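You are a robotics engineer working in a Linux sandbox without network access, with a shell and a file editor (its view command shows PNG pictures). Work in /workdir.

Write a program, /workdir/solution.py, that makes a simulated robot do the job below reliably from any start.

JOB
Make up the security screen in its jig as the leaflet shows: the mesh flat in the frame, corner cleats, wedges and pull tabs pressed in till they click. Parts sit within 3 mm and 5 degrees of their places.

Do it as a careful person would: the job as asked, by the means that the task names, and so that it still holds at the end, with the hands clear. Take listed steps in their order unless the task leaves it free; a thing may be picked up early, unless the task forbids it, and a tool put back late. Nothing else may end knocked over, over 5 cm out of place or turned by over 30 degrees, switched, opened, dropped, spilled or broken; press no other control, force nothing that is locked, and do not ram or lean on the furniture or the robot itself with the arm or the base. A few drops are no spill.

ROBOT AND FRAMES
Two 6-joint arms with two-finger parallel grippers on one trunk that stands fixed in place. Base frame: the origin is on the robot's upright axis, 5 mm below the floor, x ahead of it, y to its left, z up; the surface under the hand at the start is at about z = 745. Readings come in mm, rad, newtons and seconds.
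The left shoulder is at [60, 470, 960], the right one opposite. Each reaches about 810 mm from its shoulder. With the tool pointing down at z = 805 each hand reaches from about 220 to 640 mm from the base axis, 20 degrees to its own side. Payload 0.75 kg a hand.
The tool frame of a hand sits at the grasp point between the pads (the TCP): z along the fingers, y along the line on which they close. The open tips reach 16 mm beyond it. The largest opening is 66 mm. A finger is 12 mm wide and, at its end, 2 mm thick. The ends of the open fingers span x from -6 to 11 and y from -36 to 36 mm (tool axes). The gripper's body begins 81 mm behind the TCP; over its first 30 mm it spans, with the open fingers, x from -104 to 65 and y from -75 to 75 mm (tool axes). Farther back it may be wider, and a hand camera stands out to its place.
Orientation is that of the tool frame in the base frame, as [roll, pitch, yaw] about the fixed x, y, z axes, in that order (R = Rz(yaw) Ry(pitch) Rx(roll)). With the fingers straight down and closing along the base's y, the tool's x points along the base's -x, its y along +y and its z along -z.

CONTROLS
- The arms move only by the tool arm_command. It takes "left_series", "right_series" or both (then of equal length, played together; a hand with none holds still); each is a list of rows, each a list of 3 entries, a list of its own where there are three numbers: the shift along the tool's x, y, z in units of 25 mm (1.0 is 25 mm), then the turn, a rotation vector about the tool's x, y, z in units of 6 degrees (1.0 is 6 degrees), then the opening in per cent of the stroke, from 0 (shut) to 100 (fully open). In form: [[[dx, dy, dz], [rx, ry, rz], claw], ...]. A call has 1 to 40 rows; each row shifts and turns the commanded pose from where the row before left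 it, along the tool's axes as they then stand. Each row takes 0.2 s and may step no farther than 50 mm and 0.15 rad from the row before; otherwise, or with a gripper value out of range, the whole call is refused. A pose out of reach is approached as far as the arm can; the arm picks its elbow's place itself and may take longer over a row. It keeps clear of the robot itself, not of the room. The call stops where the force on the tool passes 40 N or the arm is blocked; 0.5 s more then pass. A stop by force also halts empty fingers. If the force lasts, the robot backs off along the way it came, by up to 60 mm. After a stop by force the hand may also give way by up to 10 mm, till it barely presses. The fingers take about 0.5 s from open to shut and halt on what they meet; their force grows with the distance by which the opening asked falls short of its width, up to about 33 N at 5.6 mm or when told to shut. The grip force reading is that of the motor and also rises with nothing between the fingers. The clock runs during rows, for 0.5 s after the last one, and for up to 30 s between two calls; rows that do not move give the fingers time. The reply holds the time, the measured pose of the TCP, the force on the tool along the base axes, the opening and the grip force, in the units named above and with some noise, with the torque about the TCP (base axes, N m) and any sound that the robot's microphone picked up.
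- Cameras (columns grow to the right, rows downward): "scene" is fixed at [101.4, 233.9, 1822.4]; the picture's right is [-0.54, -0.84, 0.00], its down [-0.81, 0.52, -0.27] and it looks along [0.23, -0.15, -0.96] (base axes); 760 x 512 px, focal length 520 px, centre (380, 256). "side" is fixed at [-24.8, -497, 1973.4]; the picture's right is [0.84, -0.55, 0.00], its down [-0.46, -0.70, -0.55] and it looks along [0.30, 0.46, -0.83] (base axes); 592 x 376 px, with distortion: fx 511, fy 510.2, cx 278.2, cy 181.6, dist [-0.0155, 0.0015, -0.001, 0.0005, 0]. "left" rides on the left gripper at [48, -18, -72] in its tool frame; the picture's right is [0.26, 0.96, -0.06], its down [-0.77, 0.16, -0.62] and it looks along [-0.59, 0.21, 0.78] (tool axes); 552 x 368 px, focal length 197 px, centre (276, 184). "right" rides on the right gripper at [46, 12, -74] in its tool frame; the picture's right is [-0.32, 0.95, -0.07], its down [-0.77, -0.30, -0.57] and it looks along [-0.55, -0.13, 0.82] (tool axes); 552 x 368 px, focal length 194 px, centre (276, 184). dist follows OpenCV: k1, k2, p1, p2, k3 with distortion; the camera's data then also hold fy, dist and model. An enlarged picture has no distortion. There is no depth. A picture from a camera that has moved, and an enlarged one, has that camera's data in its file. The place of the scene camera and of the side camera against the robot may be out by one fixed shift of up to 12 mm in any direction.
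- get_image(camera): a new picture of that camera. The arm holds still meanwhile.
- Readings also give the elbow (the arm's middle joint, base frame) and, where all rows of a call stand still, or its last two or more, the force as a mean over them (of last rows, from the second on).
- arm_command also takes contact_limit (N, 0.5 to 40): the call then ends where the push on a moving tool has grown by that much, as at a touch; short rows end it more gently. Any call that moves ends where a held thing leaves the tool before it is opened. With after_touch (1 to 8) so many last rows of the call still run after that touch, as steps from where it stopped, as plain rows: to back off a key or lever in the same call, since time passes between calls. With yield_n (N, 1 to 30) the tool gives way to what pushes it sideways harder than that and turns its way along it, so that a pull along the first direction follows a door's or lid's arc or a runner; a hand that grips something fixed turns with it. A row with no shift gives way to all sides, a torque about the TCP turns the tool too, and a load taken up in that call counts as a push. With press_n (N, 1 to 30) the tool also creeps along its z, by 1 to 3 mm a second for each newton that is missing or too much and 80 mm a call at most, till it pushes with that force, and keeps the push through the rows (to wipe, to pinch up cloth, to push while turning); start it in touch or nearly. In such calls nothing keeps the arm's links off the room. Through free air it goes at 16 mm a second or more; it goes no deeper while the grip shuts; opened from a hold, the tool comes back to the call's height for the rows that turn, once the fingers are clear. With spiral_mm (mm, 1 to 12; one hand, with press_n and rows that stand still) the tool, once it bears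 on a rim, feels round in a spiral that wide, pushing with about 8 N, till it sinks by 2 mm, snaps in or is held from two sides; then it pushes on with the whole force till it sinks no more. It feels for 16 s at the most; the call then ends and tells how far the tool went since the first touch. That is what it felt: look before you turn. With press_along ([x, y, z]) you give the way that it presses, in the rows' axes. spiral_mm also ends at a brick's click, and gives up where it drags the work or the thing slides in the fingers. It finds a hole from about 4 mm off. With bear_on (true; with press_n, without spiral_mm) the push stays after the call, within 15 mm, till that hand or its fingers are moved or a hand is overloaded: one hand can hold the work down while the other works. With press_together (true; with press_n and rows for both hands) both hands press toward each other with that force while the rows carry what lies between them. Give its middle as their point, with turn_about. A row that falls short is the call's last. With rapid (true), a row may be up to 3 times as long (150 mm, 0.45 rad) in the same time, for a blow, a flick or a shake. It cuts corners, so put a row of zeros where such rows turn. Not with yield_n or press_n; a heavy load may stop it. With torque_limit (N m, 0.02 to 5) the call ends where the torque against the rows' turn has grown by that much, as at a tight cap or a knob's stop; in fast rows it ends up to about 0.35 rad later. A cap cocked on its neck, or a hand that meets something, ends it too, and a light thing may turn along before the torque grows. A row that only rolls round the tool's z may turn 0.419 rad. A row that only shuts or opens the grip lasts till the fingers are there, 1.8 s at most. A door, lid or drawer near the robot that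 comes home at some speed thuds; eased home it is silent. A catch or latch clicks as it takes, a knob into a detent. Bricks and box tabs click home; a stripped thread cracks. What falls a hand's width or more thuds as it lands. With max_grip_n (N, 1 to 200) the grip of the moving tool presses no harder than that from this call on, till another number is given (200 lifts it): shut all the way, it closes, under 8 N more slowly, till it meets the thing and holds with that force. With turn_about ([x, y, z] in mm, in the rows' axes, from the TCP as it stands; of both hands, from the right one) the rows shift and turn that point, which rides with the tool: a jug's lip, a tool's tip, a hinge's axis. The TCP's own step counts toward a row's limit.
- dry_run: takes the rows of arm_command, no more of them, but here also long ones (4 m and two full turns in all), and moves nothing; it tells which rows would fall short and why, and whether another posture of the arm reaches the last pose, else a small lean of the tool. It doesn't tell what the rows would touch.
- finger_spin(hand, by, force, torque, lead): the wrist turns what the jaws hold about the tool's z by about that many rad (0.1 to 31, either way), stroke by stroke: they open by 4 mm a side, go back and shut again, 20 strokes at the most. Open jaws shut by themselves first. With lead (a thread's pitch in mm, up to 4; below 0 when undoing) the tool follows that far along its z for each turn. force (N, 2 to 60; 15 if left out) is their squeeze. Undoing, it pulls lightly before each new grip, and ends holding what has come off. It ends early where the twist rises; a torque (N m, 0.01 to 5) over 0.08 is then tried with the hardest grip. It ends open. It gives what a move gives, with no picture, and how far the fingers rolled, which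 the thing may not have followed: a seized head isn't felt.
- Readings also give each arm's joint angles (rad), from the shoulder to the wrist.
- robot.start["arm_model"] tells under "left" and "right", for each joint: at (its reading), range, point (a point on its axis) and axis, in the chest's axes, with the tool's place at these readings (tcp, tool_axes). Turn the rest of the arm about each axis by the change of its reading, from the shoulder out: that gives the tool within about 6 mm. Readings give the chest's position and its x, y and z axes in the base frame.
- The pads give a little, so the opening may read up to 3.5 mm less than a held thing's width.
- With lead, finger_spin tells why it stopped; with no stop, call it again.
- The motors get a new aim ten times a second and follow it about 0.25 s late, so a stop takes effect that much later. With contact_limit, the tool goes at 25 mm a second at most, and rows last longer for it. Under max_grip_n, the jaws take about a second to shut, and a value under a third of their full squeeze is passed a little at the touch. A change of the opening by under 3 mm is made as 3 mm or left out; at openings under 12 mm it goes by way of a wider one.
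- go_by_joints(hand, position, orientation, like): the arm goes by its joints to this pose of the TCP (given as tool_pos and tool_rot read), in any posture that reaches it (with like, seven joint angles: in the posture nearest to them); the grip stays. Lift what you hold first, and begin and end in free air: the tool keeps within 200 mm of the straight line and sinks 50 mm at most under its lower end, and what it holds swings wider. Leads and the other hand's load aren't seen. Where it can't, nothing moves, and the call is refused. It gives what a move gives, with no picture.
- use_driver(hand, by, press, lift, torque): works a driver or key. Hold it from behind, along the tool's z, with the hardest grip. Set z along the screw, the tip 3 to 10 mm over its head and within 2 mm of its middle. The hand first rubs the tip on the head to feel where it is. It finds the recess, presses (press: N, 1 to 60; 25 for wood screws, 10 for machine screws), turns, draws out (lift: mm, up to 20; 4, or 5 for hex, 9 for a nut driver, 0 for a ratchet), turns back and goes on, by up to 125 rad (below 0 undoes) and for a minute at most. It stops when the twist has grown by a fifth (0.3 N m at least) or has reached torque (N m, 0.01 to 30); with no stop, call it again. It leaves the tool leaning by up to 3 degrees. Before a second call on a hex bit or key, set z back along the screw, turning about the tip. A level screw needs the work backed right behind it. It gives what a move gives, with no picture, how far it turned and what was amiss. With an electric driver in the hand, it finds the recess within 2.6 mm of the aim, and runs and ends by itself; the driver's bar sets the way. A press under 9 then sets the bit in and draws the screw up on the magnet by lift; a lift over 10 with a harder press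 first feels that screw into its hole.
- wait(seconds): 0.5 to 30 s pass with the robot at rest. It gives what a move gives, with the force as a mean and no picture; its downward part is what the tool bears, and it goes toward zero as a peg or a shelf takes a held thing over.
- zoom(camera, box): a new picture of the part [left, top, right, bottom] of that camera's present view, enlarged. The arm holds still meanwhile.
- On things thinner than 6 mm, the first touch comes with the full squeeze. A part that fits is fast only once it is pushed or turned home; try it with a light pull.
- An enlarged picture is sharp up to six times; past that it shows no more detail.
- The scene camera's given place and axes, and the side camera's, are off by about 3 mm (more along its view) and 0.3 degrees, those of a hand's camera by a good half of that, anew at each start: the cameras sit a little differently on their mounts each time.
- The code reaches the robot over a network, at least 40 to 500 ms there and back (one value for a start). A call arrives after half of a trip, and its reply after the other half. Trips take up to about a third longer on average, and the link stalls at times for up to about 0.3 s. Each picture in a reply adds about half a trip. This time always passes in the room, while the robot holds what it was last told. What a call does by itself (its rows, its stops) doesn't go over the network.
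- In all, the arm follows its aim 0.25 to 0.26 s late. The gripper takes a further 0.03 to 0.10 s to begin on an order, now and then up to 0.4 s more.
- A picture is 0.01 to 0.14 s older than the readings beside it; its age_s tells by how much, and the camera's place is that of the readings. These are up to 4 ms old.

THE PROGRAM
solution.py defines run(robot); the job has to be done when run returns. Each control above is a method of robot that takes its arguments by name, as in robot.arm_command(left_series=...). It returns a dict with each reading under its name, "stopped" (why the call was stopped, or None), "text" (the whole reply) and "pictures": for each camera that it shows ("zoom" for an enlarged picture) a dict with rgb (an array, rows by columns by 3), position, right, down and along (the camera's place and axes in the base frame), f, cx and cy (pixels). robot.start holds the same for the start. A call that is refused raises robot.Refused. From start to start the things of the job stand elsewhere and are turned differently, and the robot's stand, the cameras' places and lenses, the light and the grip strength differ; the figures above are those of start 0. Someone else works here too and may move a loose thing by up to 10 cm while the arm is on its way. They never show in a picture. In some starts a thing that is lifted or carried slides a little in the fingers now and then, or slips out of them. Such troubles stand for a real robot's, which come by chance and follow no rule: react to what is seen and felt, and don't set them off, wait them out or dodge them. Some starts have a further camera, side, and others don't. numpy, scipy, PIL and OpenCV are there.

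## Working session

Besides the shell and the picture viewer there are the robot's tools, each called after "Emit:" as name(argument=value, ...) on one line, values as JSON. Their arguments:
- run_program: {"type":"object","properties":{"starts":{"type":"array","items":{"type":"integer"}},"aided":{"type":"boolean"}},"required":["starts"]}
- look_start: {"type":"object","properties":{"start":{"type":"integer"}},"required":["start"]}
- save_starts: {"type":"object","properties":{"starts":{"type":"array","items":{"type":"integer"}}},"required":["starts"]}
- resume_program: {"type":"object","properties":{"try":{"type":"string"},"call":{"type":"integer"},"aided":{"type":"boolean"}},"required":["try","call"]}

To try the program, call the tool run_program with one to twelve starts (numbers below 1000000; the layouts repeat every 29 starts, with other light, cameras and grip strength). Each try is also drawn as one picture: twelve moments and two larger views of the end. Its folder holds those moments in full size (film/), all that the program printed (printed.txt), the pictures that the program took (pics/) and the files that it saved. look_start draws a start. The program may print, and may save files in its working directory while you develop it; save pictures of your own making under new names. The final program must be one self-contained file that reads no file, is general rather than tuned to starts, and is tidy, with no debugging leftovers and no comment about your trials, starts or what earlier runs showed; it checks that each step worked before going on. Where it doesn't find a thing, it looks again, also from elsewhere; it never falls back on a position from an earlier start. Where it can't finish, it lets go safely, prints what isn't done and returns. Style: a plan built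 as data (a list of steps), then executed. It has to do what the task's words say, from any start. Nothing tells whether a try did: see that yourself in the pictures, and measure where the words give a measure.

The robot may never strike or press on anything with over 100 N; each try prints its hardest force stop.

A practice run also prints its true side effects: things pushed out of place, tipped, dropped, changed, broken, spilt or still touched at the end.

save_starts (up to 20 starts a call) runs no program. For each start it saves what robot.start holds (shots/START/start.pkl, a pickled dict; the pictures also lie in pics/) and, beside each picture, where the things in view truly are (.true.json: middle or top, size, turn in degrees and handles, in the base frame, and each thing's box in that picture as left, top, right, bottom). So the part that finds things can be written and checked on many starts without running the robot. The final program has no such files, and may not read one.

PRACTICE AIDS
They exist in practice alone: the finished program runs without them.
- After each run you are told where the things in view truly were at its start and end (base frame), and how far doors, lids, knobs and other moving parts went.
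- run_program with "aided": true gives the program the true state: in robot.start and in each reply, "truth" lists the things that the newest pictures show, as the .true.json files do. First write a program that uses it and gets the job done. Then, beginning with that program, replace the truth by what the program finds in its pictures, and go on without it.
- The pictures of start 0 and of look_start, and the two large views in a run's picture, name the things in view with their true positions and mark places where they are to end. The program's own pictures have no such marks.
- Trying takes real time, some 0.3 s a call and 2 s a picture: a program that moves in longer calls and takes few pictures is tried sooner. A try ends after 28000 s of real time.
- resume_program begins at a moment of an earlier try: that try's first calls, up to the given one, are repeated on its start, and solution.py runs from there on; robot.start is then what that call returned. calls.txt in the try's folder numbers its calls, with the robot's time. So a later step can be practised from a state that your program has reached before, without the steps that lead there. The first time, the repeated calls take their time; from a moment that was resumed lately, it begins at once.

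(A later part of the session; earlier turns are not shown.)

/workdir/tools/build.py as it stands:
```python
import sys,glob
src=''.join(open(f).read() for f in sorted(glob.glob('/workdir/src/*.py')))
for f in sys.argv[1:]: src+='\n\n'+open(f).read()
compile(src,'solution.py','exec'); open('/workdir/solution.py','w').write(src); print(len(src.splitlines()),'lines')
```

Emit:
run_program(starts=[27,28,221,222,251,213,218,219,220,225,227,229], aided=true)

```text
start 27: the program ran to its end; ended at 1553 s after 648 calls; force stops 1, the hardest at 44 N; side effects: none; picture: runs/034_start27/film.png
truly, at the start (base frame, mm): long frame bar middle [568.0, 243.0, 753.0], turned -92.0 degrees; short frame bar middle [643.0, 244.0, 753.0], turned 81.0 degrees; long frame bar middle [360.0, 237.0, 753.0], turned -91.0 degrees; short frame bar middle [511.0, 280.0, 753.0], turned -86.0 degrees; steel mesh sheet middle [664.0, -350.0, 772.0], turned 90.0 degrees; corner cleat middle [235.0, 240.0, 754.0], turned 12.0 degrees; long mesh wedge middle [481.0, -393.0, 763.0], turned -93.0 degrees; corner cleat middle [334.0, 26.0, 754.0], turned -175.0 degrees; short mesh wedge middle [468.0, -227.0, 754.0], turned 17.0 degrees; pull tab middle [650.0, -211.0, 753.0], turned -31.0 degrees; corner cleat middle [418.0, 286.0, 754.0], turned 4.0 degrees; long mesh wedge middle [439.0, -391.0, 763.0], turned -93.0 degrees; corner cleat middle [336.0, -256.0, 754.0], turned 170.0 degrees; short mesh wedge middle [354.0, -387.0, 763.0], turned 87.0 degrees; pull tab middle [318.0, -99.0, 753.0], turned -39.0 degrees; wedge board middle [417.0, -390.0, 754.0], turned -93.0 degrees
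truly, at the end (base frame, mm): long frame bar middle [434.0, -39.0, 765.0], turned -85.0 degrees; short frame bar middle [514.0, -136.0, 765.0], turned 5.0 degrees; long frame bar middle [578.0, -28.0, 765.0], turned 94.0 degrees; short frame bar middle [497.0, 70.0, 765.0], turned -176.0 degrees; steel mesh sheet middle [664.0, -350.0, 772.0], turned 90.0 degrees; corner cleat middle [235.0, 240.0, 754.0], turned 12.0 degrees; long mesh wedge middle [481.0, -393.0, 763.0], turned -93.0 degrees; corner cleat middle [447.0, -135.0, 773.0], turned -85.0 degrees; short mesh wedge middle [468.0, -227.0, 754.0], turned 17.0 degrees; pull tab middle [650.0, -211.0, 753.0], turned -31.0 degrees; corner cleat middle [565.0, 69.0, 773.0], turned 94.0 degrees; long mesh wedge middle [439.0, -391.0, 763.0], turned -93.0 degrees; corner cleat middle [580.0, -124.0, 773.0], turned 5.0 degrees; short mesh wedge middle [354.0, -387.0, 763.0], turned 87.0 degrees; pull tab middle [318.0, -99.0, 753.0], turned -39.0 degrees; wedge board middle [417.0, -390.0, 754.0], turned -93.0 degrees
Giving up: it has not worked after many attempts.
Not done: near left cleat, mesh, far long wedge, near long wedge, right short wedge, left short wedge, left pull tab, right pull tab

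start 28: the program crashed; ended at 2431 s after 1701 calls; force stops 20, the hardest at 46 N; side effects: ss wedge2 is still touched; picture: runs/034_start28/film.png
truly, at the start (base frame, mm): long frame bar middle [660.0, 279.0, 741.0], turned -118.0 degrees; short frame bar middle [436.0, 236.0, 741.0], turned -98.0 degrees; long frame bar middle [379.0, 228.0, 741.0], turned -98.0 degrees; short frame bar middle [532.0, 272.0, 741.0], turned -119.0 degrees; steel mesh sheet middle [526.0, -382.0, 762.0], turned -132.0 degrees; corner cleat middle [305.0, 380.0, 742.0], turned 174.0 degrees; long mesh wedge middle [397.0, -343.0, 751.0], turned -98.0 degrees; corner cleat middle [314.0, 294.0, 742.0], turned -94.0 degrees; short mesh wedge middle [314.0, -331.0, 751.0], turned 82.0 degrees; pull tab middle [265.0, -114.0, 741.0], turned -31.0 degrees; corner cleat middle [326.0, -128.0, 742.0], turned 4.0 degrees; long mesh wedge middle [356.0, -337.0, 751.0], turned -98.0 degrees; corner cleat middle [306.0, 8.0, 742.0], turned -67.0 degrees; short mesh wedge middle [272.0, -326.0, 751.0], turned 82.0 degrees; pull tab middle [297.0, 155.0, 741.0], turned -73.0 degrees; wedge board middle [335.0, -334.0, 742.0], turned -98.0 degrees
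truly, at the end (base frame, mm): long frame bar middle [398.0, -43.0, 753.0], turned -95.0 degrees; short frame bar middle [462.0, -151.0, 753.0], turned -5.0 degrees; long frame bar middle [542.0, -54.0, 753.0], turned 85.0 degrees; short frame bar middle [479.0, 53.0, 753.0], turned 175.0 degrees; steel mesh sheet middle [471.0, -48.0, 759.0], turned -95.0 degrees; corner cleat middle [396.0, -139.0, 760.0], turned -95.0 degrees; long mesh wedge middle [536.0, -54.0, 761.0], turned -95.0 degrees; corner cleat middle [412.0, 53.0, 760.0], turned 175.0 degrees; short mesh wedge middle [313.0, -333.0, 751.0], turned 82.0 degrees; pull tab middle [265.0, -114.0, 741.0], turned -31.0 degrees; corner cleat middle [528.0, -150.0, 760.0], turned -5.0 degrees; long mesh wedge middle [473.0, -307.0, 769.0], turned -109.0 degrees; corner cleat middle [544.0, 42.0, 760.0], turned 85.0 degrees; short mesh wedge middle [272.0, -328.0, 751.0], turned 82.0 degrees; pull tab middle [297.0, 155.0, 741.0], turned -73.0 degrees; mesh rest middle [526.0, -377.0, 748.0], turned -117.0 degrees
call cap

start 221: the program ran to its end; ended at 1978 s after 1092 calls; force stops 3, the hardest at 45 N; side effects: none; picture: runs/034_start221/film.png
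truly, at the start (base frame, mm): long frame bar middle [684.0, 375.0, 752.0], turned 56.0 degrees; short frame bar middle [498.0, 233.0, 752.0], turned -82.0 degrees; long frame bar middle [550.0, 297.0, 752.0], turned -75.0 degrees; short frame bar middle [405.0, 278.0, 752.0], turned -71.0 degrees; steel mesh sheet middle [614.0, -315.0, 771.0], turned -106.0 degrees; corner cleat middle [408.0, 431.0, 752.0], turned 132.0 degrees; long mesh wedge middle [482.0, -303.0, 761.0], turned -80.0 degrees; corner cleat middle [359.0, 198.0, 752.0], turned -87.0 degrees; short mesh wedge middle [402.0, -316.0, 761.0], turned 100.0 degrees; pull tab middle [387.0, 36.0, 751.0], turned -144.0 degrees; corner cleat middle [359.0, 109.0, 752.0], turned -147.0 degrees; long mesh wedge middle [442.0, -309.0, 761.0], turned -80.0 degrees; corner cleat middle [397.0, -47.0, 752.0], turned -137.0 degrees; short mesh wedge middle [414.0, -162.0, 752.0], turned -17.0 degrees; pull tab middle [335.0, -2.0, 751.0], turned -102.0 degrees; wedge board middle [422.0, -313.0, 753.0], turned -80.0 degrees
truly, at the end (base frame, mm): long frame bar middle [471.0, -7.0, 763.0], turned -89.0 degrees; short frame bar middle [543.0, -104.0, 763.0], turned 2.0 degrees; long frame bar middle [611.0, -3.0, 763.0], turned 91.0 degrees; short frame bar middle [538.0, 94.0, 763.0], turned -179.0 degrees; steel mesh sheet middle [537.0, -10.0, 771.0], turned -91.0 degrees; corner cleat middle [475.0, 86.0, 770.0], turned -178.0 degrees; long mesh wedge middle [605.0, -3.0, 770.0], turned -89.0 degrees; corner cleat middle [603.0, 90.0, 770.0], turned 91.0 degrees; short mesh wedge middle [402.0, -317.0, 761.0], turned 100.0 degrees; pull tab middle [387.0, 36.0, 751.0], turned -144.0 degrees;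 corner cleat middle [479.0, -100.0, 770.0], turned -88.0 degrees; long mesh wedge middle [668.0, -31.0, 752.0], turned -83.0 degrees; corner cleat middle [607.0, -96.0, 770.0], turned 1.0 degrees; short mesh wedge middle [414.0, -162.0, 752.0], turned -17.0 degrees; pull tab middle [335.0, -2.0, 751.0], turned -102.0 degrees
Giving up: it has not worked after many attempts.
Not done: near long wedge, right short wedge, left short wedge, left pull tab, right pull tab

start 222: the program ran to its end; ended at 1549 s after 869 calls; force stops 1, the hardest at 44 N; side effects: none; picture: runs/034_start222/film.png
truly, at the start (base frame, mm): long frame bar middle [513.0, 424.0, 753.0], turned 167.0 degrees; short frame bar middle [731.0, 264.0, 753.0], turned -86.0 degrees; long frame bar middle [594.0, 259.0, 753.0], turned -96.0 degrees; short frame bar middle [512.0, 213.0, 753.0], turned -101.0 degrees; steel mesh sheet middle [634.0, -365.0, 774.0], turned -92.0 degrees; corner cleat middle [390.0, 177.0, 753.0], turned -81.0 degrees; long mesh wedge middle [660.0, -225.0, 753.0], turned 179.0 degrees; corner cleat middle [386.0, -37.0, 753.0], turned -56.0 degrees; short mesh wedge middle [424.0, -302.0, 762.0], turned 82.0 degrees; pull tab middle [382.0, 116.0, 752.0], turned -38.0 degrees; corner cleat middle [403.0, -167.0, 753.0], turned -21.0 degrees; long mesh wedge middle [464.0, -307.0, 762.0], turned -98.0 degrees; corner cleat middle [414.0, 24.0, 753.0], turned 73.0 degrees; short mesh wedge middle [374.0, -453.0, 753.0], turned -77.0 degrees; pull tab middle [433.0, 283.0, 752.0], turned 94.0 degrees; wedge board middle [444.0, -305.0, 753.0], turned -98.0 degrees
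truly, at the end (base frame, mm): long frame bar middle [646.0, -44.0, 764.0], turned 91.0 degrees; short frame bar middle [579.0, -143.0, 764.0], turned 1.0 degrees; long frame bar middle [510.0, -47.0, 764.0], turned -89.0 degrees; short frame bar middle [576.0, 51.0, 764.0], turned -179.0 degrees; steel mesh sheet middle [578.0, -46.0, 769.0], turned -89.0 degrees; corner cleat middle [514.0, 45.0, 771.0], turned -179.0 degrees; long mesh wedge middle [428.0, -58.0, 753.0], turned -91.0 degrees; corner cleat middle [517.0, -138.0, 771.0], turned -89.0 degrees; short mesh wedge middle [423.0, -301.0, 762.0], turned 81.0 degrees; pull tab middle [382.0, 116.0, 752.0], turned -38.0 degrees; corner cleat middle [642.0, -136.0, 771.0], turned 1.0 degrees; long mesh wedge middle [629.0, -46.0, 777.0], turned -88.0 degrees; corner cleat middle [640.0, 46.0, 771.0], turned 91.0 degrees; short mesh wedge middle [374.0, -453.0, 753.0], turned -77.0 degrees; pull tab middle [433.0, 283.0, 752.0], turned 94.0 degrees
Giving up: it has not worked after many attempts.
Not done: far long wedge, near long wedge, right short wedge, left short wedge, left pull tab, right pull tab

start 251: the program ran to its end; ended at 839 s after 448 calls; force stops 0; side effects: none; picture: runs/034_start251/film.png
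truly, at the start (base frame, mm): long frame bar middle [513.0, 424.0, 753.0], turned 167.0 degrees; short frame bar middle [731.0, 264.0, 753.0], turned -86.0 degrees; long frame bar middle [594.0, 259.0, 753.0], turned -96.0 degrees; short frame bar middle [512.0, 213.0, 753.0], turned -101.0 degrees; steel mesh sheet middle [634.0, -365.0, 774.0], turned -92.0 degrees; corner cleat middle [390.0, 177.0, 753.0], turned -81.0 degrees; long mesh wedge middle [660.0, -225.0, 753.0], turned 179.0 degrees; corner cleat middle [386.0, -37.0, 753.0], turned -56.0 degrees; short mesh wedge middle [424.0, -302.0, 762.0], turned 82.0 degrees; pull tab middle [382.0, 116.0, 752.0], turned -38.0 degrees; corner cleat middle [403.0, -167.0, 753.0], turned -21.0 degrees; long mesh wedge middle [464.0, -307.0, 762.0], turned -98.0 degrees; corner cleat middle [414.0, 24.0, 753.0], turned 73.0 degrees; short mesh wedge middle [374.0, -453.0, 753.0], turned -77.0 degrees; pull tab middle [433.0, 283.0, 752.0], turned 94.0 degrees; wedge board middle [444.0, -305.0, 753.0], turned -98.0 degrees
truly, at the end (base frame, mm): long frame bar middle [646.0, -45.0, 764.0], turned 91.0 degrees; short frame bar middle [791.0, 267.0, 753.0], turned -86.0 degrees; long frame bar middle [510.0, -48.0, 764.0], turned -89.0 degrees; short frame bar middle [576.0, 51.0, 764.0], turned -179.0 degrees; steel mesh sheet middle [634.0, -365.0, 774.0], turned -92.0 degrees; corner cleat middle [390.0, 177.0, 753.0], turned -81.0 degrees; long mesh wedge middle [660.0, -225.0, 753.0], turned 179.0 degrees; corner cleat middle [386.0, -37.0, 753.0], turned -56.0 degrees; short mesh wedge middle [424.0, -302.0, 762.0], turned 82.0 degrees; pull tab middle [382.0, 116.0, 752.0], turned -38.0 degrees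; corner cleat middle [403.0, -167.0, 753.0], turned -21.0 degrees; long mesh wedge middle [464.0, -307.0, 762.0], turned -98.0 degrees; corner cleat middle [414.0, 24.0, 753.0], turned 73.0 degrees; short mesh wedge middle [374.0, -453.0, 753.0], turned -77.0 degrees; pull tab middle [433.0, 283.0, 752.0], turned 94.0 degrees
Giving up: it has not worked after many attempts.
Not done: right short bar, far left cleat, far right cleat, near right cleat, near left cleat, mesh, far long wedge, near long wedge, right short wedge, left short wedge, left pull tab, right pull tab

start 213: the program ran to its end; ended at 1556 s after 837 calls; force stops 0; side effects: none; picture: runs/034_start213/film.png
truly, at the start (base frame, mm): long frame bar middle [403.0, 147.0, 751.0], turned -94.0 degrees; short frame bar middle [528.0, 226.0, 751.0], turned 76.0 degrees; long frame bar middle [474.0, 289.0, 751.0], turned -96.0 degrees; short frame bar middle [608.0, 138.0, 751.0], turned -98.0 degrees; steel mesh sheet middle [579.0, -419.0, 772.0], turned 116.0 degrees; corner cleat middle [352.0, -36.0, 752.0], turned -60.0 degrees; long mesh wedge middle [473.0, -448.0, 760.0], turned -93.0 degrees; corner cleat middle [321.0, 174.0, 752.0], turned 162.0 degrees; short mesh wedge middle [723.0, -388.0, 751.0], turned 63.0 degrees; pull tab middle [376.0, -169.0, 750.0], turned -151.0 degrees; corner cleat middle [329.0, 66.0, 752.0], turned -81.0 degrees; long mesh wedge middle [431.0, -454.0, 760.0], turned -92.0 degrees; corner cleat middle [595.0, -275.0, 752.0], turned -86.0 degrees; short mesh wedge middle [441.0, -285.0, 751.0], turned -10.0 degrees; pull tab middle [393.0, 315.0, 750.0], turned -90.0 degrees; wedge board middle [411.0, -445.0, 752.0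], turned -93.0 degrees
truly, at the end (base frame, mm): long frame bar middle [583.0, -106.0, 763.0], turned 90.0 degrees; short frame bar middle [511.0, -6.0, 763.0], turned -180.0 degrees; long frame bar middle [441.0, -107.0, 763.0], turned -90.0 degrees; short frame bar middle [512.0, -207.0, 763.0], turned 0.0 degrees; steel mesh sheet middle [511.0, -106.0, 768.0], turned 90.0 degrees; corner cleat middle [447.0, -201.0, 770.0], turned -90.0 degrees; long mesh wedge middle [447.0, -107.0, 770.0], turned 90.0 degrees; corner cleat middle [577.0, -11.0, 770.0], turned 91.0 degrees; short mesh wedge middle [511.0, -12.0, 770.0], turned 0.0 degrees; pull tab middle [511.0, 3.0, 776.0], turned 0.0 degrees; corner cleat middle [446.0, -12.0, 770.0], turned -179.0 degrees; long mesh wedge middle [577.0, -106.0, 770.0], turned 90.0 degrees; corner cleat middle [578.0, -200.0, 770.0], turned 0.0 degrees; short mesh wedge middle [512.0, -201.0, 770.0], turned 0.0 degrees; pull tab middle [512.0, -216.0, 776.0], turned 0.0 degrees; wedge board middle [410.0, -445.0, 752.0], turned -93.0 degrees
The screen is made up.

start 218: the program ran to its end; ended at 1449 s after 842 calls; force stops 0; side effects: none; picture: runs/034_start218/film.png
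truly, at the start (base frame, mm): long frame bar middle [354.0, 329.0, 749.0], turned -91.0 degrees; short frame bar middle [422.0, 266.0, 749.0], turned 78.0 degrees; long frame bar middle [607.0, 293.0, 749.0], turned 83.0 degrees; short frame bar middle [506.0, 333.0, 749.0], turned -107.0 degrees; steel mesh sheet middle [558.0, -296.0, 769.0], turned -89.0 degrees; corner cleat middle [353.0, 506.0, 750.0], turned -91.0 degrees; long mesh wedge middle [397.0, -246.0, 758.0], turned -107.0 degrees; corner cleat middle [252.0, 357.0, 750.0], turned -158.0 degrees; short mesh wedge middle [271.0, -18.0, 750.0], turned -76.0 degrees; pull tab middle [347.0, -70.0, 749.0], turned 93.0 degrees; corner cleat middle [277.0, 474.0, 750.0], turned -7.0 degrees; long mesh wedge middle [359.0, -235.0, 758.0], turned -107.0 degrees; corner cleat middle [289.0, 200.0, 750.0], turned -89.0 degrees; short mesh wedge middle [283.0, -212.0, 758.0], turned 73.0 degrees; pull tab middle [320.0, -4.0, 749.0], turned 10.0 degrees; wedge board middle [340.0, -229.0, 750.0], turned -107.0 degrees
truly, at the end (base frame, mm): long frame bar middle [530.0, 46.0, 760.0], turned 92.0 degrees; short frame bar middle [459.0, 140.0, 760.0], turned -178.0 degrees; long frame bar middle [394.0, 43.0, 760.0], turned -88.0 degrees; short frame bar middle [465.0, -52.0, 760.0], turned 2.0 degrees; steel mesh sheet middle [462.0, 44.0, 766.0], turned -88.0 degrees; corner cleat middle [527.0, -45.0, 767.0], turned 1.0 degrees; long mesh wedge middle [524.0, 46.0, 768.0], turned -88.0 degrees; corner cleat middle [403.0, -48.0, 767.0], turned -89.0 degrees; short mesh wedge middle [459.0, 134.0, 768.0], turned 2.0 degrees; pull tab middle [465.0, -60.0, 773.0], turned 1.0 degrees; corner cleat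 middle [397.0, 133.0, 767.0], turned -178.0 degrees; long mesh wedge middle [400.0, 43.0, 768.0], turned -88.0 degrees; corner cleat middle [522.0, 136.0, 767.0], turned 91.0 degrees; short mesh wedge middle [465.0, -46.0, 768.0], turned 2.0 degrees; pull tab middle [459.0, 149.0, 773.0], turned -178.0 degrees; pull handle box middle [321.0, -906.0, 756.0], turned -90.0 degrees
The screen is made up.

start 219: the program ran to its end; ended at 1670 s after 1001 calls; force stops 1, the hardest at 40 N; side effects: none; picture: runs/034_start219/film.png
truly, at the start (base frame, mm): long frame bar middle [597.0, 401.0, 741.0], turned 72.0 degrees; short frame bar middle [388.0, 365.0, 741.0], turned -62.0 degrees; long frame bar middle [320.0, 324.0, 741.0], turned -63.0 degrees; short frame bar middle [463.0, 327.0, 741.0], turned -98.0 degrees; steel mesh sheet middle [596.0, -279.0, 760.0], turned 101.0 degrees; corner cleat middle [287.0, 158.0, 742.0], turned 81.0 degrees; long mesh wedge middle [463.0, -284.0, 750.0], turned -70.0 degrees; corner cleat middle [228.0, 352.0, 742.0], turned 179.0 degrees; short mesh wedge middle [294.0, -36.0, 742.0], turned 90.0 degrees; pull tab middle [372.0, -120.0, 741.0], turned 119.0 degrees; corner cleat middle [388.0, 490.0, 742.0], turned -99.0 degrees; long mesh wedge middle [681.0, -246.0, 742.0], turned 70.0 degrees; corner cleat middle [529.0, -144.0, 742.0], turned 103.0 degrees; short mesh wedge middle [346.0, -326.0, 750.0], turned 110.0 degrees; pull tab middle [280.0, 102.0, 741.0], turned 2.0 degrees; wedge board middle [405.0, -305.0, 742.0], turned -70.0 degrees
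truly, at the end (base frame, mm): long frame bar middle [550.0, 40.0, 753.0], turned 96.0 degrees; short frame bar middle [491.0, -67.0, 753.0], turned 6.0 degrees; long frame bar middle [410.0, 24.0, 753.0], turned -84.0 degrees; short frame bar middle [469.0, 131.0, 753.0], turned -174.0 degrees; steel mesh sheet middle [479.0, 32.0, 758.0], turned 96.0 degrees; corner cleat middle [534.0, 133.0, 760.0], turned 96.0 degrees; long mesh wedge middle [544.0, 39.0, 760.0], turned -84.0 degrees; corner cleat middle [405.0, 118.0, 760.0], turned -174.0 degrees; short mesh wedge middle [491.0, -61.0, 760.0], turned 6.0 degrees; pull tab middle [492.0, -77.0, 766.0], turned -174.0 degrees; corner cleat middle [426.0, -69.0, 760.0], turned -84.0 degrees; long mesh wedge middle [416.0, 25.0, 760.0], turned 96.0 degrees; corner cleat middle [555.0, -55.0, 760.0], turned 6.0 degrees; short mesh wedge middle [469.0, 125.0, 760.0], turned 6.0 degrees; pull tab middle [468.0, 140.0, 766.0], turned -174.0 degrees; pull handle box middle [417.0, -926.0, 748.0], turned -86.0 degrees
The screen is made up.

start 220: the program ran to its end; ended at 1399 s after 848 calls; force stops 1, the hardest at 40 N; side effects: none; picture: runs/034_start220/film.png
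truly, at the start (base frame, mm): long frame bar middle [462.0, 310.0, 746.0], turned -134.0 degrees; short frame bar middle [509.0, 523.0, 746.0], turned -27.0 degrees; long frame bar middle [563.0, 288.0, 746.0], turned -98.0 degrees; short frame bar middle [711.0, 293.0, 746.0], turned -94.0 degrees; steel mesh sheet middle [600.0, -362.0, 765.0], turned 113.0 degrees; corner cleat middle [343.0, 378.0, 747.0], turned 168.0 degrees; long mesh wedge middle [462.0, -354.0, 756.0], turned -92.0 degrees; corner cleat middle [344.0, 296.0, 747.0], turned -83.0 degrees; short mesh wedge middle [436.0, -190.0, 747.0], turned -15.0 degrees; pull tab middle [371.0, -64.0, 746.0], turned 81.0 degrees; corner cleat middle [397.0, 182.0, 747.0], turned -152.0 degrees; long mesh wedge middle [417.0, -352.0, 756.0], turned -92.0 degrees; corner cleat middle [334.0, 54.0, 747.0], turned -96.0 degrees; short mesh wedge middle [328.0, -347.0, 756.0], turned 88.0 degrees; pull tab middle [340.0, -186.0, 746.0], turned 174.0 degrees; wedge board middle [395.0, -350.0, 747.0], turned -92.0 degrees
truly, at the end (base frame, mm): long frame bar middle [597.0, -7.0, 759.0], turned 88.0 degrees; short frame bar middle [525.0, 104.0, 759.0], turned 178.0 degrees; long frame bar middle [444.0, -2.0, 759.0], turned -92.0 degrees; short frame bar middle [517.0, -113.0, 759.0], turned -2.0 degrees; steel mesh sheet middle [520.0, -5.0, 765.0], turned 88.0 degrees; corner cleat middle [454.0, 100.0, 767.0], turned 178.0 degrees; long mesh wedge middle [591.0, -7.0, 767.0], turned -92.0 degrees; corner cleat middle [595.0, 95.0, 767.0], turned 88.0 degrees; short mesh wedge middle [517.0, -107.0, 767.0], turned -2.0 degrees; pull tab middle [525.0, 113.0, 774.0], turned -1.0 degrees; corner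 cleat middle [447.0, -104.0, 767.0], turned -92.0 degrees; long mesh wedge middle [451.0, -2.0, 767.0], turned 88.0 degrees; corner cleat middle [587.0, -109.0, 767.0], turned -2.0 degrees; short mesh wedge middle [524.0, 97.0, 767.0], turned -2.0 degrees; pull tab middle [516.0, -123.0, 774.0], turned -2.0 degrees; pull handle box middle [322.0, -944.0, 753.0], turned -94.0 degrees
The screen is made up.

start 225: the program ran to its end; ended at 1068 s after 725 calls; force stops 0; side effects: none; picture: runs/034_start225/film.png
truly, at the start (base frame, mm): long frame bar middle [444.0, 236.0, 751.0], turned -96.0 degrees; short frame bar middle [356.0, 259.0, 751.0], turned -79.0 degrees; long frame bar middle [554.0, 260.0, 751.0], turned -110.0 degrees; short frame bar middle [605.0, 197.0, 751.0], turned 81.0 degrees; steel mesh sheet middle [565.0, -381.0, 769.0], turned 101.0 degrees; corner cleat middle [249.0, 135.0, 752.0], turned 88.0 degrees; long mesh wedge middle [460.0, -402.0, 760.0], turned -85.0 degrees; corner cleat middle [300.0, 34.0, 752.0], turned 33.0 degrees; short mesh wedge middle [501.0, -238.0, 752.0], turned -10.0 degrees; pull tab middle [293.0, -297.0, 751.0], turned 30.0 degrees; corner cleat middle [273.0, 227.0, 752.0], turned -61.0 degrees; long mesh wedge middle [419.0, -405.0, 760.0], turned -85.0 degrees; corner cleat middle [359.0, -205.0, 752.0], turned 124.0 degrees; short mesh wedge middle [336.0, -412.0, 760.0], turned 95.0 degrees; pull tab middle [364.0, 441.0, 751.0], turned 152.0 degrees; wedge board middle [398.0, -407.0, 752.0], turned -85.0 degrees
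truly, at the end (base frame, mm): long frame bar middle [550.0, -28.0, 763.0], turned 95.0 degrees; short frame bar middle [470.0, 66.0, 763.0], turned -175.0 degrees; long frame bar middle [408.0, -41.0, 763.0], turned -85.0 degrees; short frame bar middle [488.0, -135.0, 763.0], turned 5.0 degrees; steel mesh sheet middle [478.0, -34.0, 768.0], turned 95.0 degrees; corner cleat middle [405.0, 54.0, 770.0], turned -174.0 degrees; long mesh wedge middle [544.0, -29.0, 770.0], turned -85.0 degrees; corner cleat middle [423.0, -135.0, 770.0], turned -85.0 degrees; short mesh wedge middle [487.0, -129.0, 770.0], turned 5.0 degrees; pull tab middle [489.0, -144.0, 776.0], turned 5.0 degrees; corner cleat middle [535.0, 66.0, 770.0], turned 95.0 degrees; long mesh wedge middle [414.0, -40.0, 770.0], turned 95.0 degrees; corner cleat middle [553.0, -123.0, 770.0], turned 5.0 degrees; short mesh wedge middle [470.0, 60.0, 770.0], turned -175.0 degrees; pull tab middle [469.0, 75.0, 776.0], turned -174.0 degrees; wedge board middle [394.0, -407.0, 752.0], turned -85.0 degrees
The screen is made up.

start 227: the program crashed; ended at 2598 s after 1701 calls; force stops 0; side effects: ss bar2 is still touched; picture: runs/034_start227/film.png
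truly, at the start (base frame, mm): long frame bar middle [680.0, 325.0, 748.0], turned -102.0 degrees; short frame bar middle [549.0, 326.0, 748.0], turned -87.0 degrees; long frame bar middle [461.0, 330.0, 748.0], turned -82.0 degrees; short frame bar middle [406.0, 281.0, 748.0], turned -85.0 degrees; steel mesh sheet middle [573.0, -274.0, 767.0], turned -78.0 degrees; corner cleat middle [341.0, 343.0, 749.0], turned -73.0 degrees; long mesh wedge middle [422.0, -312.0, 757.0], turned -70.0 degrees; corner cleat middle [275.0, 290.0, 749.0], turned -5.0 degrees; short mesh wedge middle [594.0, -126.0, 749.0], turned -176.0 degrees; pull tab middle [281.0, -19.0, 748.0], turned 32.0 degrees; corner cleat middle [278.0, 171.0, 749.0], turned -19.0 degrees; long mesh wedge middle [386.0, -332.0, 757.0], turned -70.0 degrees; corner cleat middle [584.0, 181.0, 749.0], turned -52.0 degrees; short mesh wedge middle [308.0, -355.0, 757.0], turned 110.0 degrees; pull tab middle [366.0, -142.0, 748.0], turned -121.0 degrees; wedge board middle [365.0, -334.0, 749.0], turned -70.0 degrees
truly, at the end (base frame, mm): long frame bar middle [547.0, 17.0, 760.0], turned 92.0 degrees; short frame bar middle [472.0, 111.0, 760.0], turned -178.0 degrees; long frame bar middle [507.0, -88.0, 798.0], turned 1.0 degrees; short frame bar middle [406.0, 38.0, 760.0], turned -87.0 degrees; steel mesh sheet middle [573.0, -274.0, 767.0], turned -78.0 degrees; corner cleat middle [341.0, 343.0, 749.0], turned -73.0 degrees; long mesh wedge middle [422.0, -313.0, 757.0], turned -70.0 degrees; corner cleat middle [275.0, 290.0, 749.0], turned -5.0 degrees; short mesh wedge middle [594.0, -126.0, 749.0], turned -176.0 degrees; pull tab middle [281.0, -20.0, 747.0], turned 33.0 degrees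; corner cleat middle [278.0, 171.0, 749.0], turned -19.0 degrees; long mesh wedge middle [390.0, -342.0, 757.0], turned -70.0 degrees; corner cleat middle [584.0, 181.0, 749.0], turned -52.0 degrees; short mesh wedge middle [308.0, -355.0, 757.0], turned 110.0 degrees; pull tab middle [366.0, -142.0, 748.0], turned -121.0 degrees; mesh rest middle [575.0, -278.0, 754.0], turned -67.0 degrees
call cap

start 229: the program ran to its end; ended at 1674 s after 941 calls; force stops 0; side effects: none; picture: runs/034_start229/film.png
truly, at the start (base frame, mm): long frame bar middle [669.0, 181.0, 744.0], turned 94.0 degrees; short frame bar middle [489.0, 404.0, 744.0], turned 91.0 degrees; long frame bar middle [566.0, 282.0, 744.0], turned -86.0 degrees; short frame bar middle [421.0, 376.0, 744.0], turned -101.0 degrees; steel mesh sheet middle [568.0, -285.0, 762.0], turned 75.0 degrees; corner cleat middle [328.0, 496.0, 744.0], turned -21.0 degrees; long mesh wedge middle [427.0, -328.0, 754.0], turned -88.0 degrees; corner cleat middle [314.0, 239.0, 744.0], turned 165.0 degrees; short mesh wedge middle [338.0, -332.0, 754.0], turned 93.0 degrees; pull tab middle [305.0, -204.0, 743.0], turned 7.0 degrees; corner cleat middle [312.0, -86.0, 744.0], turned -146.0 degrees; long mesh wedge middle [382.0, -330.0, 754.0], turned -88.0 degrees; corner cleat middle [321.0, 5.0, 744.0], turned -57.0 degrees; short mesh wedge middle [304.0, -152.0, 744.0], turned -29.0 degrees; pull tab middle [423.0, 165.0, 743.0], turned 110.0 degrees; wedge board middle [360.0, -331.0, 745.0], turned -88.0 degrees
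truly, at the end (base frame, mm): long frame bar middle [417.0, -11.0, 756.0], turned -93.0 degrees; short frame bar middle [486.0, -124.0, 756.0], turned -3.0 degrees; long frame bar middle [569.0, -21.0, 756.0], turned 86.0 degrees; short frame bar middle [500.0, 92.0, 756.0], turned 177.0 degrees; steel mesh sheet middle [493.0, -15.0, 762.0], turned 87.0 degrees; corner cleat middle [429.0, 90.0, 764.0], turned 177.0 degrees; long mesh wedge middle [563.0, -20.0, 764.0], turned -94.0 degrees; corner cleat middle [569.0, 82.0, 764.0], turned 86.0 degrees; short mesh wedge middle [499.0, 85.0, 764.0], turned -3.0 degrees; pull tab middle [500.0, 102.0, 771.0], turned 177.0 degrees; corner cleat middle [417.0, -113.0, 764.0], turned -94.0 degrees; long mesh wedge middle [424.0, -11.0, 764.0], turned 87.0 degrees; corner cleat middle [557.0, -122.0, 764.0], turned -3.0 degrees; short mesh wedge middle [487.0, -117.0, 764.0], turned 177.0 degrees; pull tab middle [486.0, -134.0, 771.0], turned -4.0 degrees; pull handle box middle [269.0, -949.0, 751.0], turned -95.0 degrees
The screen is made up.
```

```bash
cd /workdir && python3 tools/build.py >/dev/null; python3 tools/show.py 034_start27 0 1700 n | cut -c1-170 | grep -v "watch_load" | awk '/STEP 7/{p=1} p' | head -24; echo; python3 tools/show.py 034_start227 0 330 n | cut -c1-170 | grep -v "watch_load" | head -50
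```

```text
446 STEP 7 near left cleat
465    survey 
498 PRINT near left cleat: no cleat is to be found
514    survey 
547 PRINT near left cleat: no cleat is to be found
563    survey 
596 PRINT near left cleat: no cleat is to be found
612    survey 
645 PRINT near left cleat: no cleat is to be found
645 PRINT Giving up: it has not worked after many attempts.
648 PRINT Not done: near left cleat, mesh, far long wedge, near long wedge, right short wedge, left short wedge, left pull tab, right pull tab

0 STEP 0 far long bar
40    survey lb1.6[676 331 749]
57   ! pick the long bar was missed by the fingers
57   ! relay the long bar was missed by the fingers
57 PRINT far long bar: the long bar was missed by the fingers
63    survey lb1.6[677 330 749]
66    inspect [ 302.1 -148.1  -12.2    0.4    1.4  165.6]
72    touch 0.8
79    haul left cost 7.5 at [ 2.2 21.1 15.8] z [14. 24.] to [626.1 361.1 748. ]
82   ! pick the left arm does not reach that far
82   ! seat the left arm does not reach that far
82 PRINT far long bar: the left arm does not reach that far
92    survey lb1.7[638 356 749]
103    pick w 34.2 in hand [ 0.   0.  -0.8  1.2 -0.4 -0.2]
107   ! relay the left arm did not get where it was sent
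107 PRINT far long bar: the left arm did not get where it was sent
131    survey lb1.1[402 214 749]
143    pick w 34.0 in hand [ 0.5 -0.2  8.3 -0.8 -0.2  1.3]
154    lower [-1.5 -1.4  8.4 -5.   0.7  0.1]
156    press 6.0 False
160    review True [ -1.5  -1.3   2.8 -10.6   0.4  -0.3] TRUE d[ 5 -7  0] tilt 11 vs 11
160    seat left cost 1.8 at [19.2 17.3  4.3] z [-28.   0.] off [ -1.5  -1.3   2.8 -10.6   0.4  -0.3] click False
166    touch 1.3
171    press 12.0 False
173    review True [-0.   0.4 -0.2  0.1 -0.   0. ] TRUE d[ 5 -7  0] tilt 0 vs 0
173 STEP 1 near long bar
190    survey 
237 PRINT near long bar: no long bar is to be found
253    survey 
290 PRINT near long bar: no long bar is to be found
306    survey 
```

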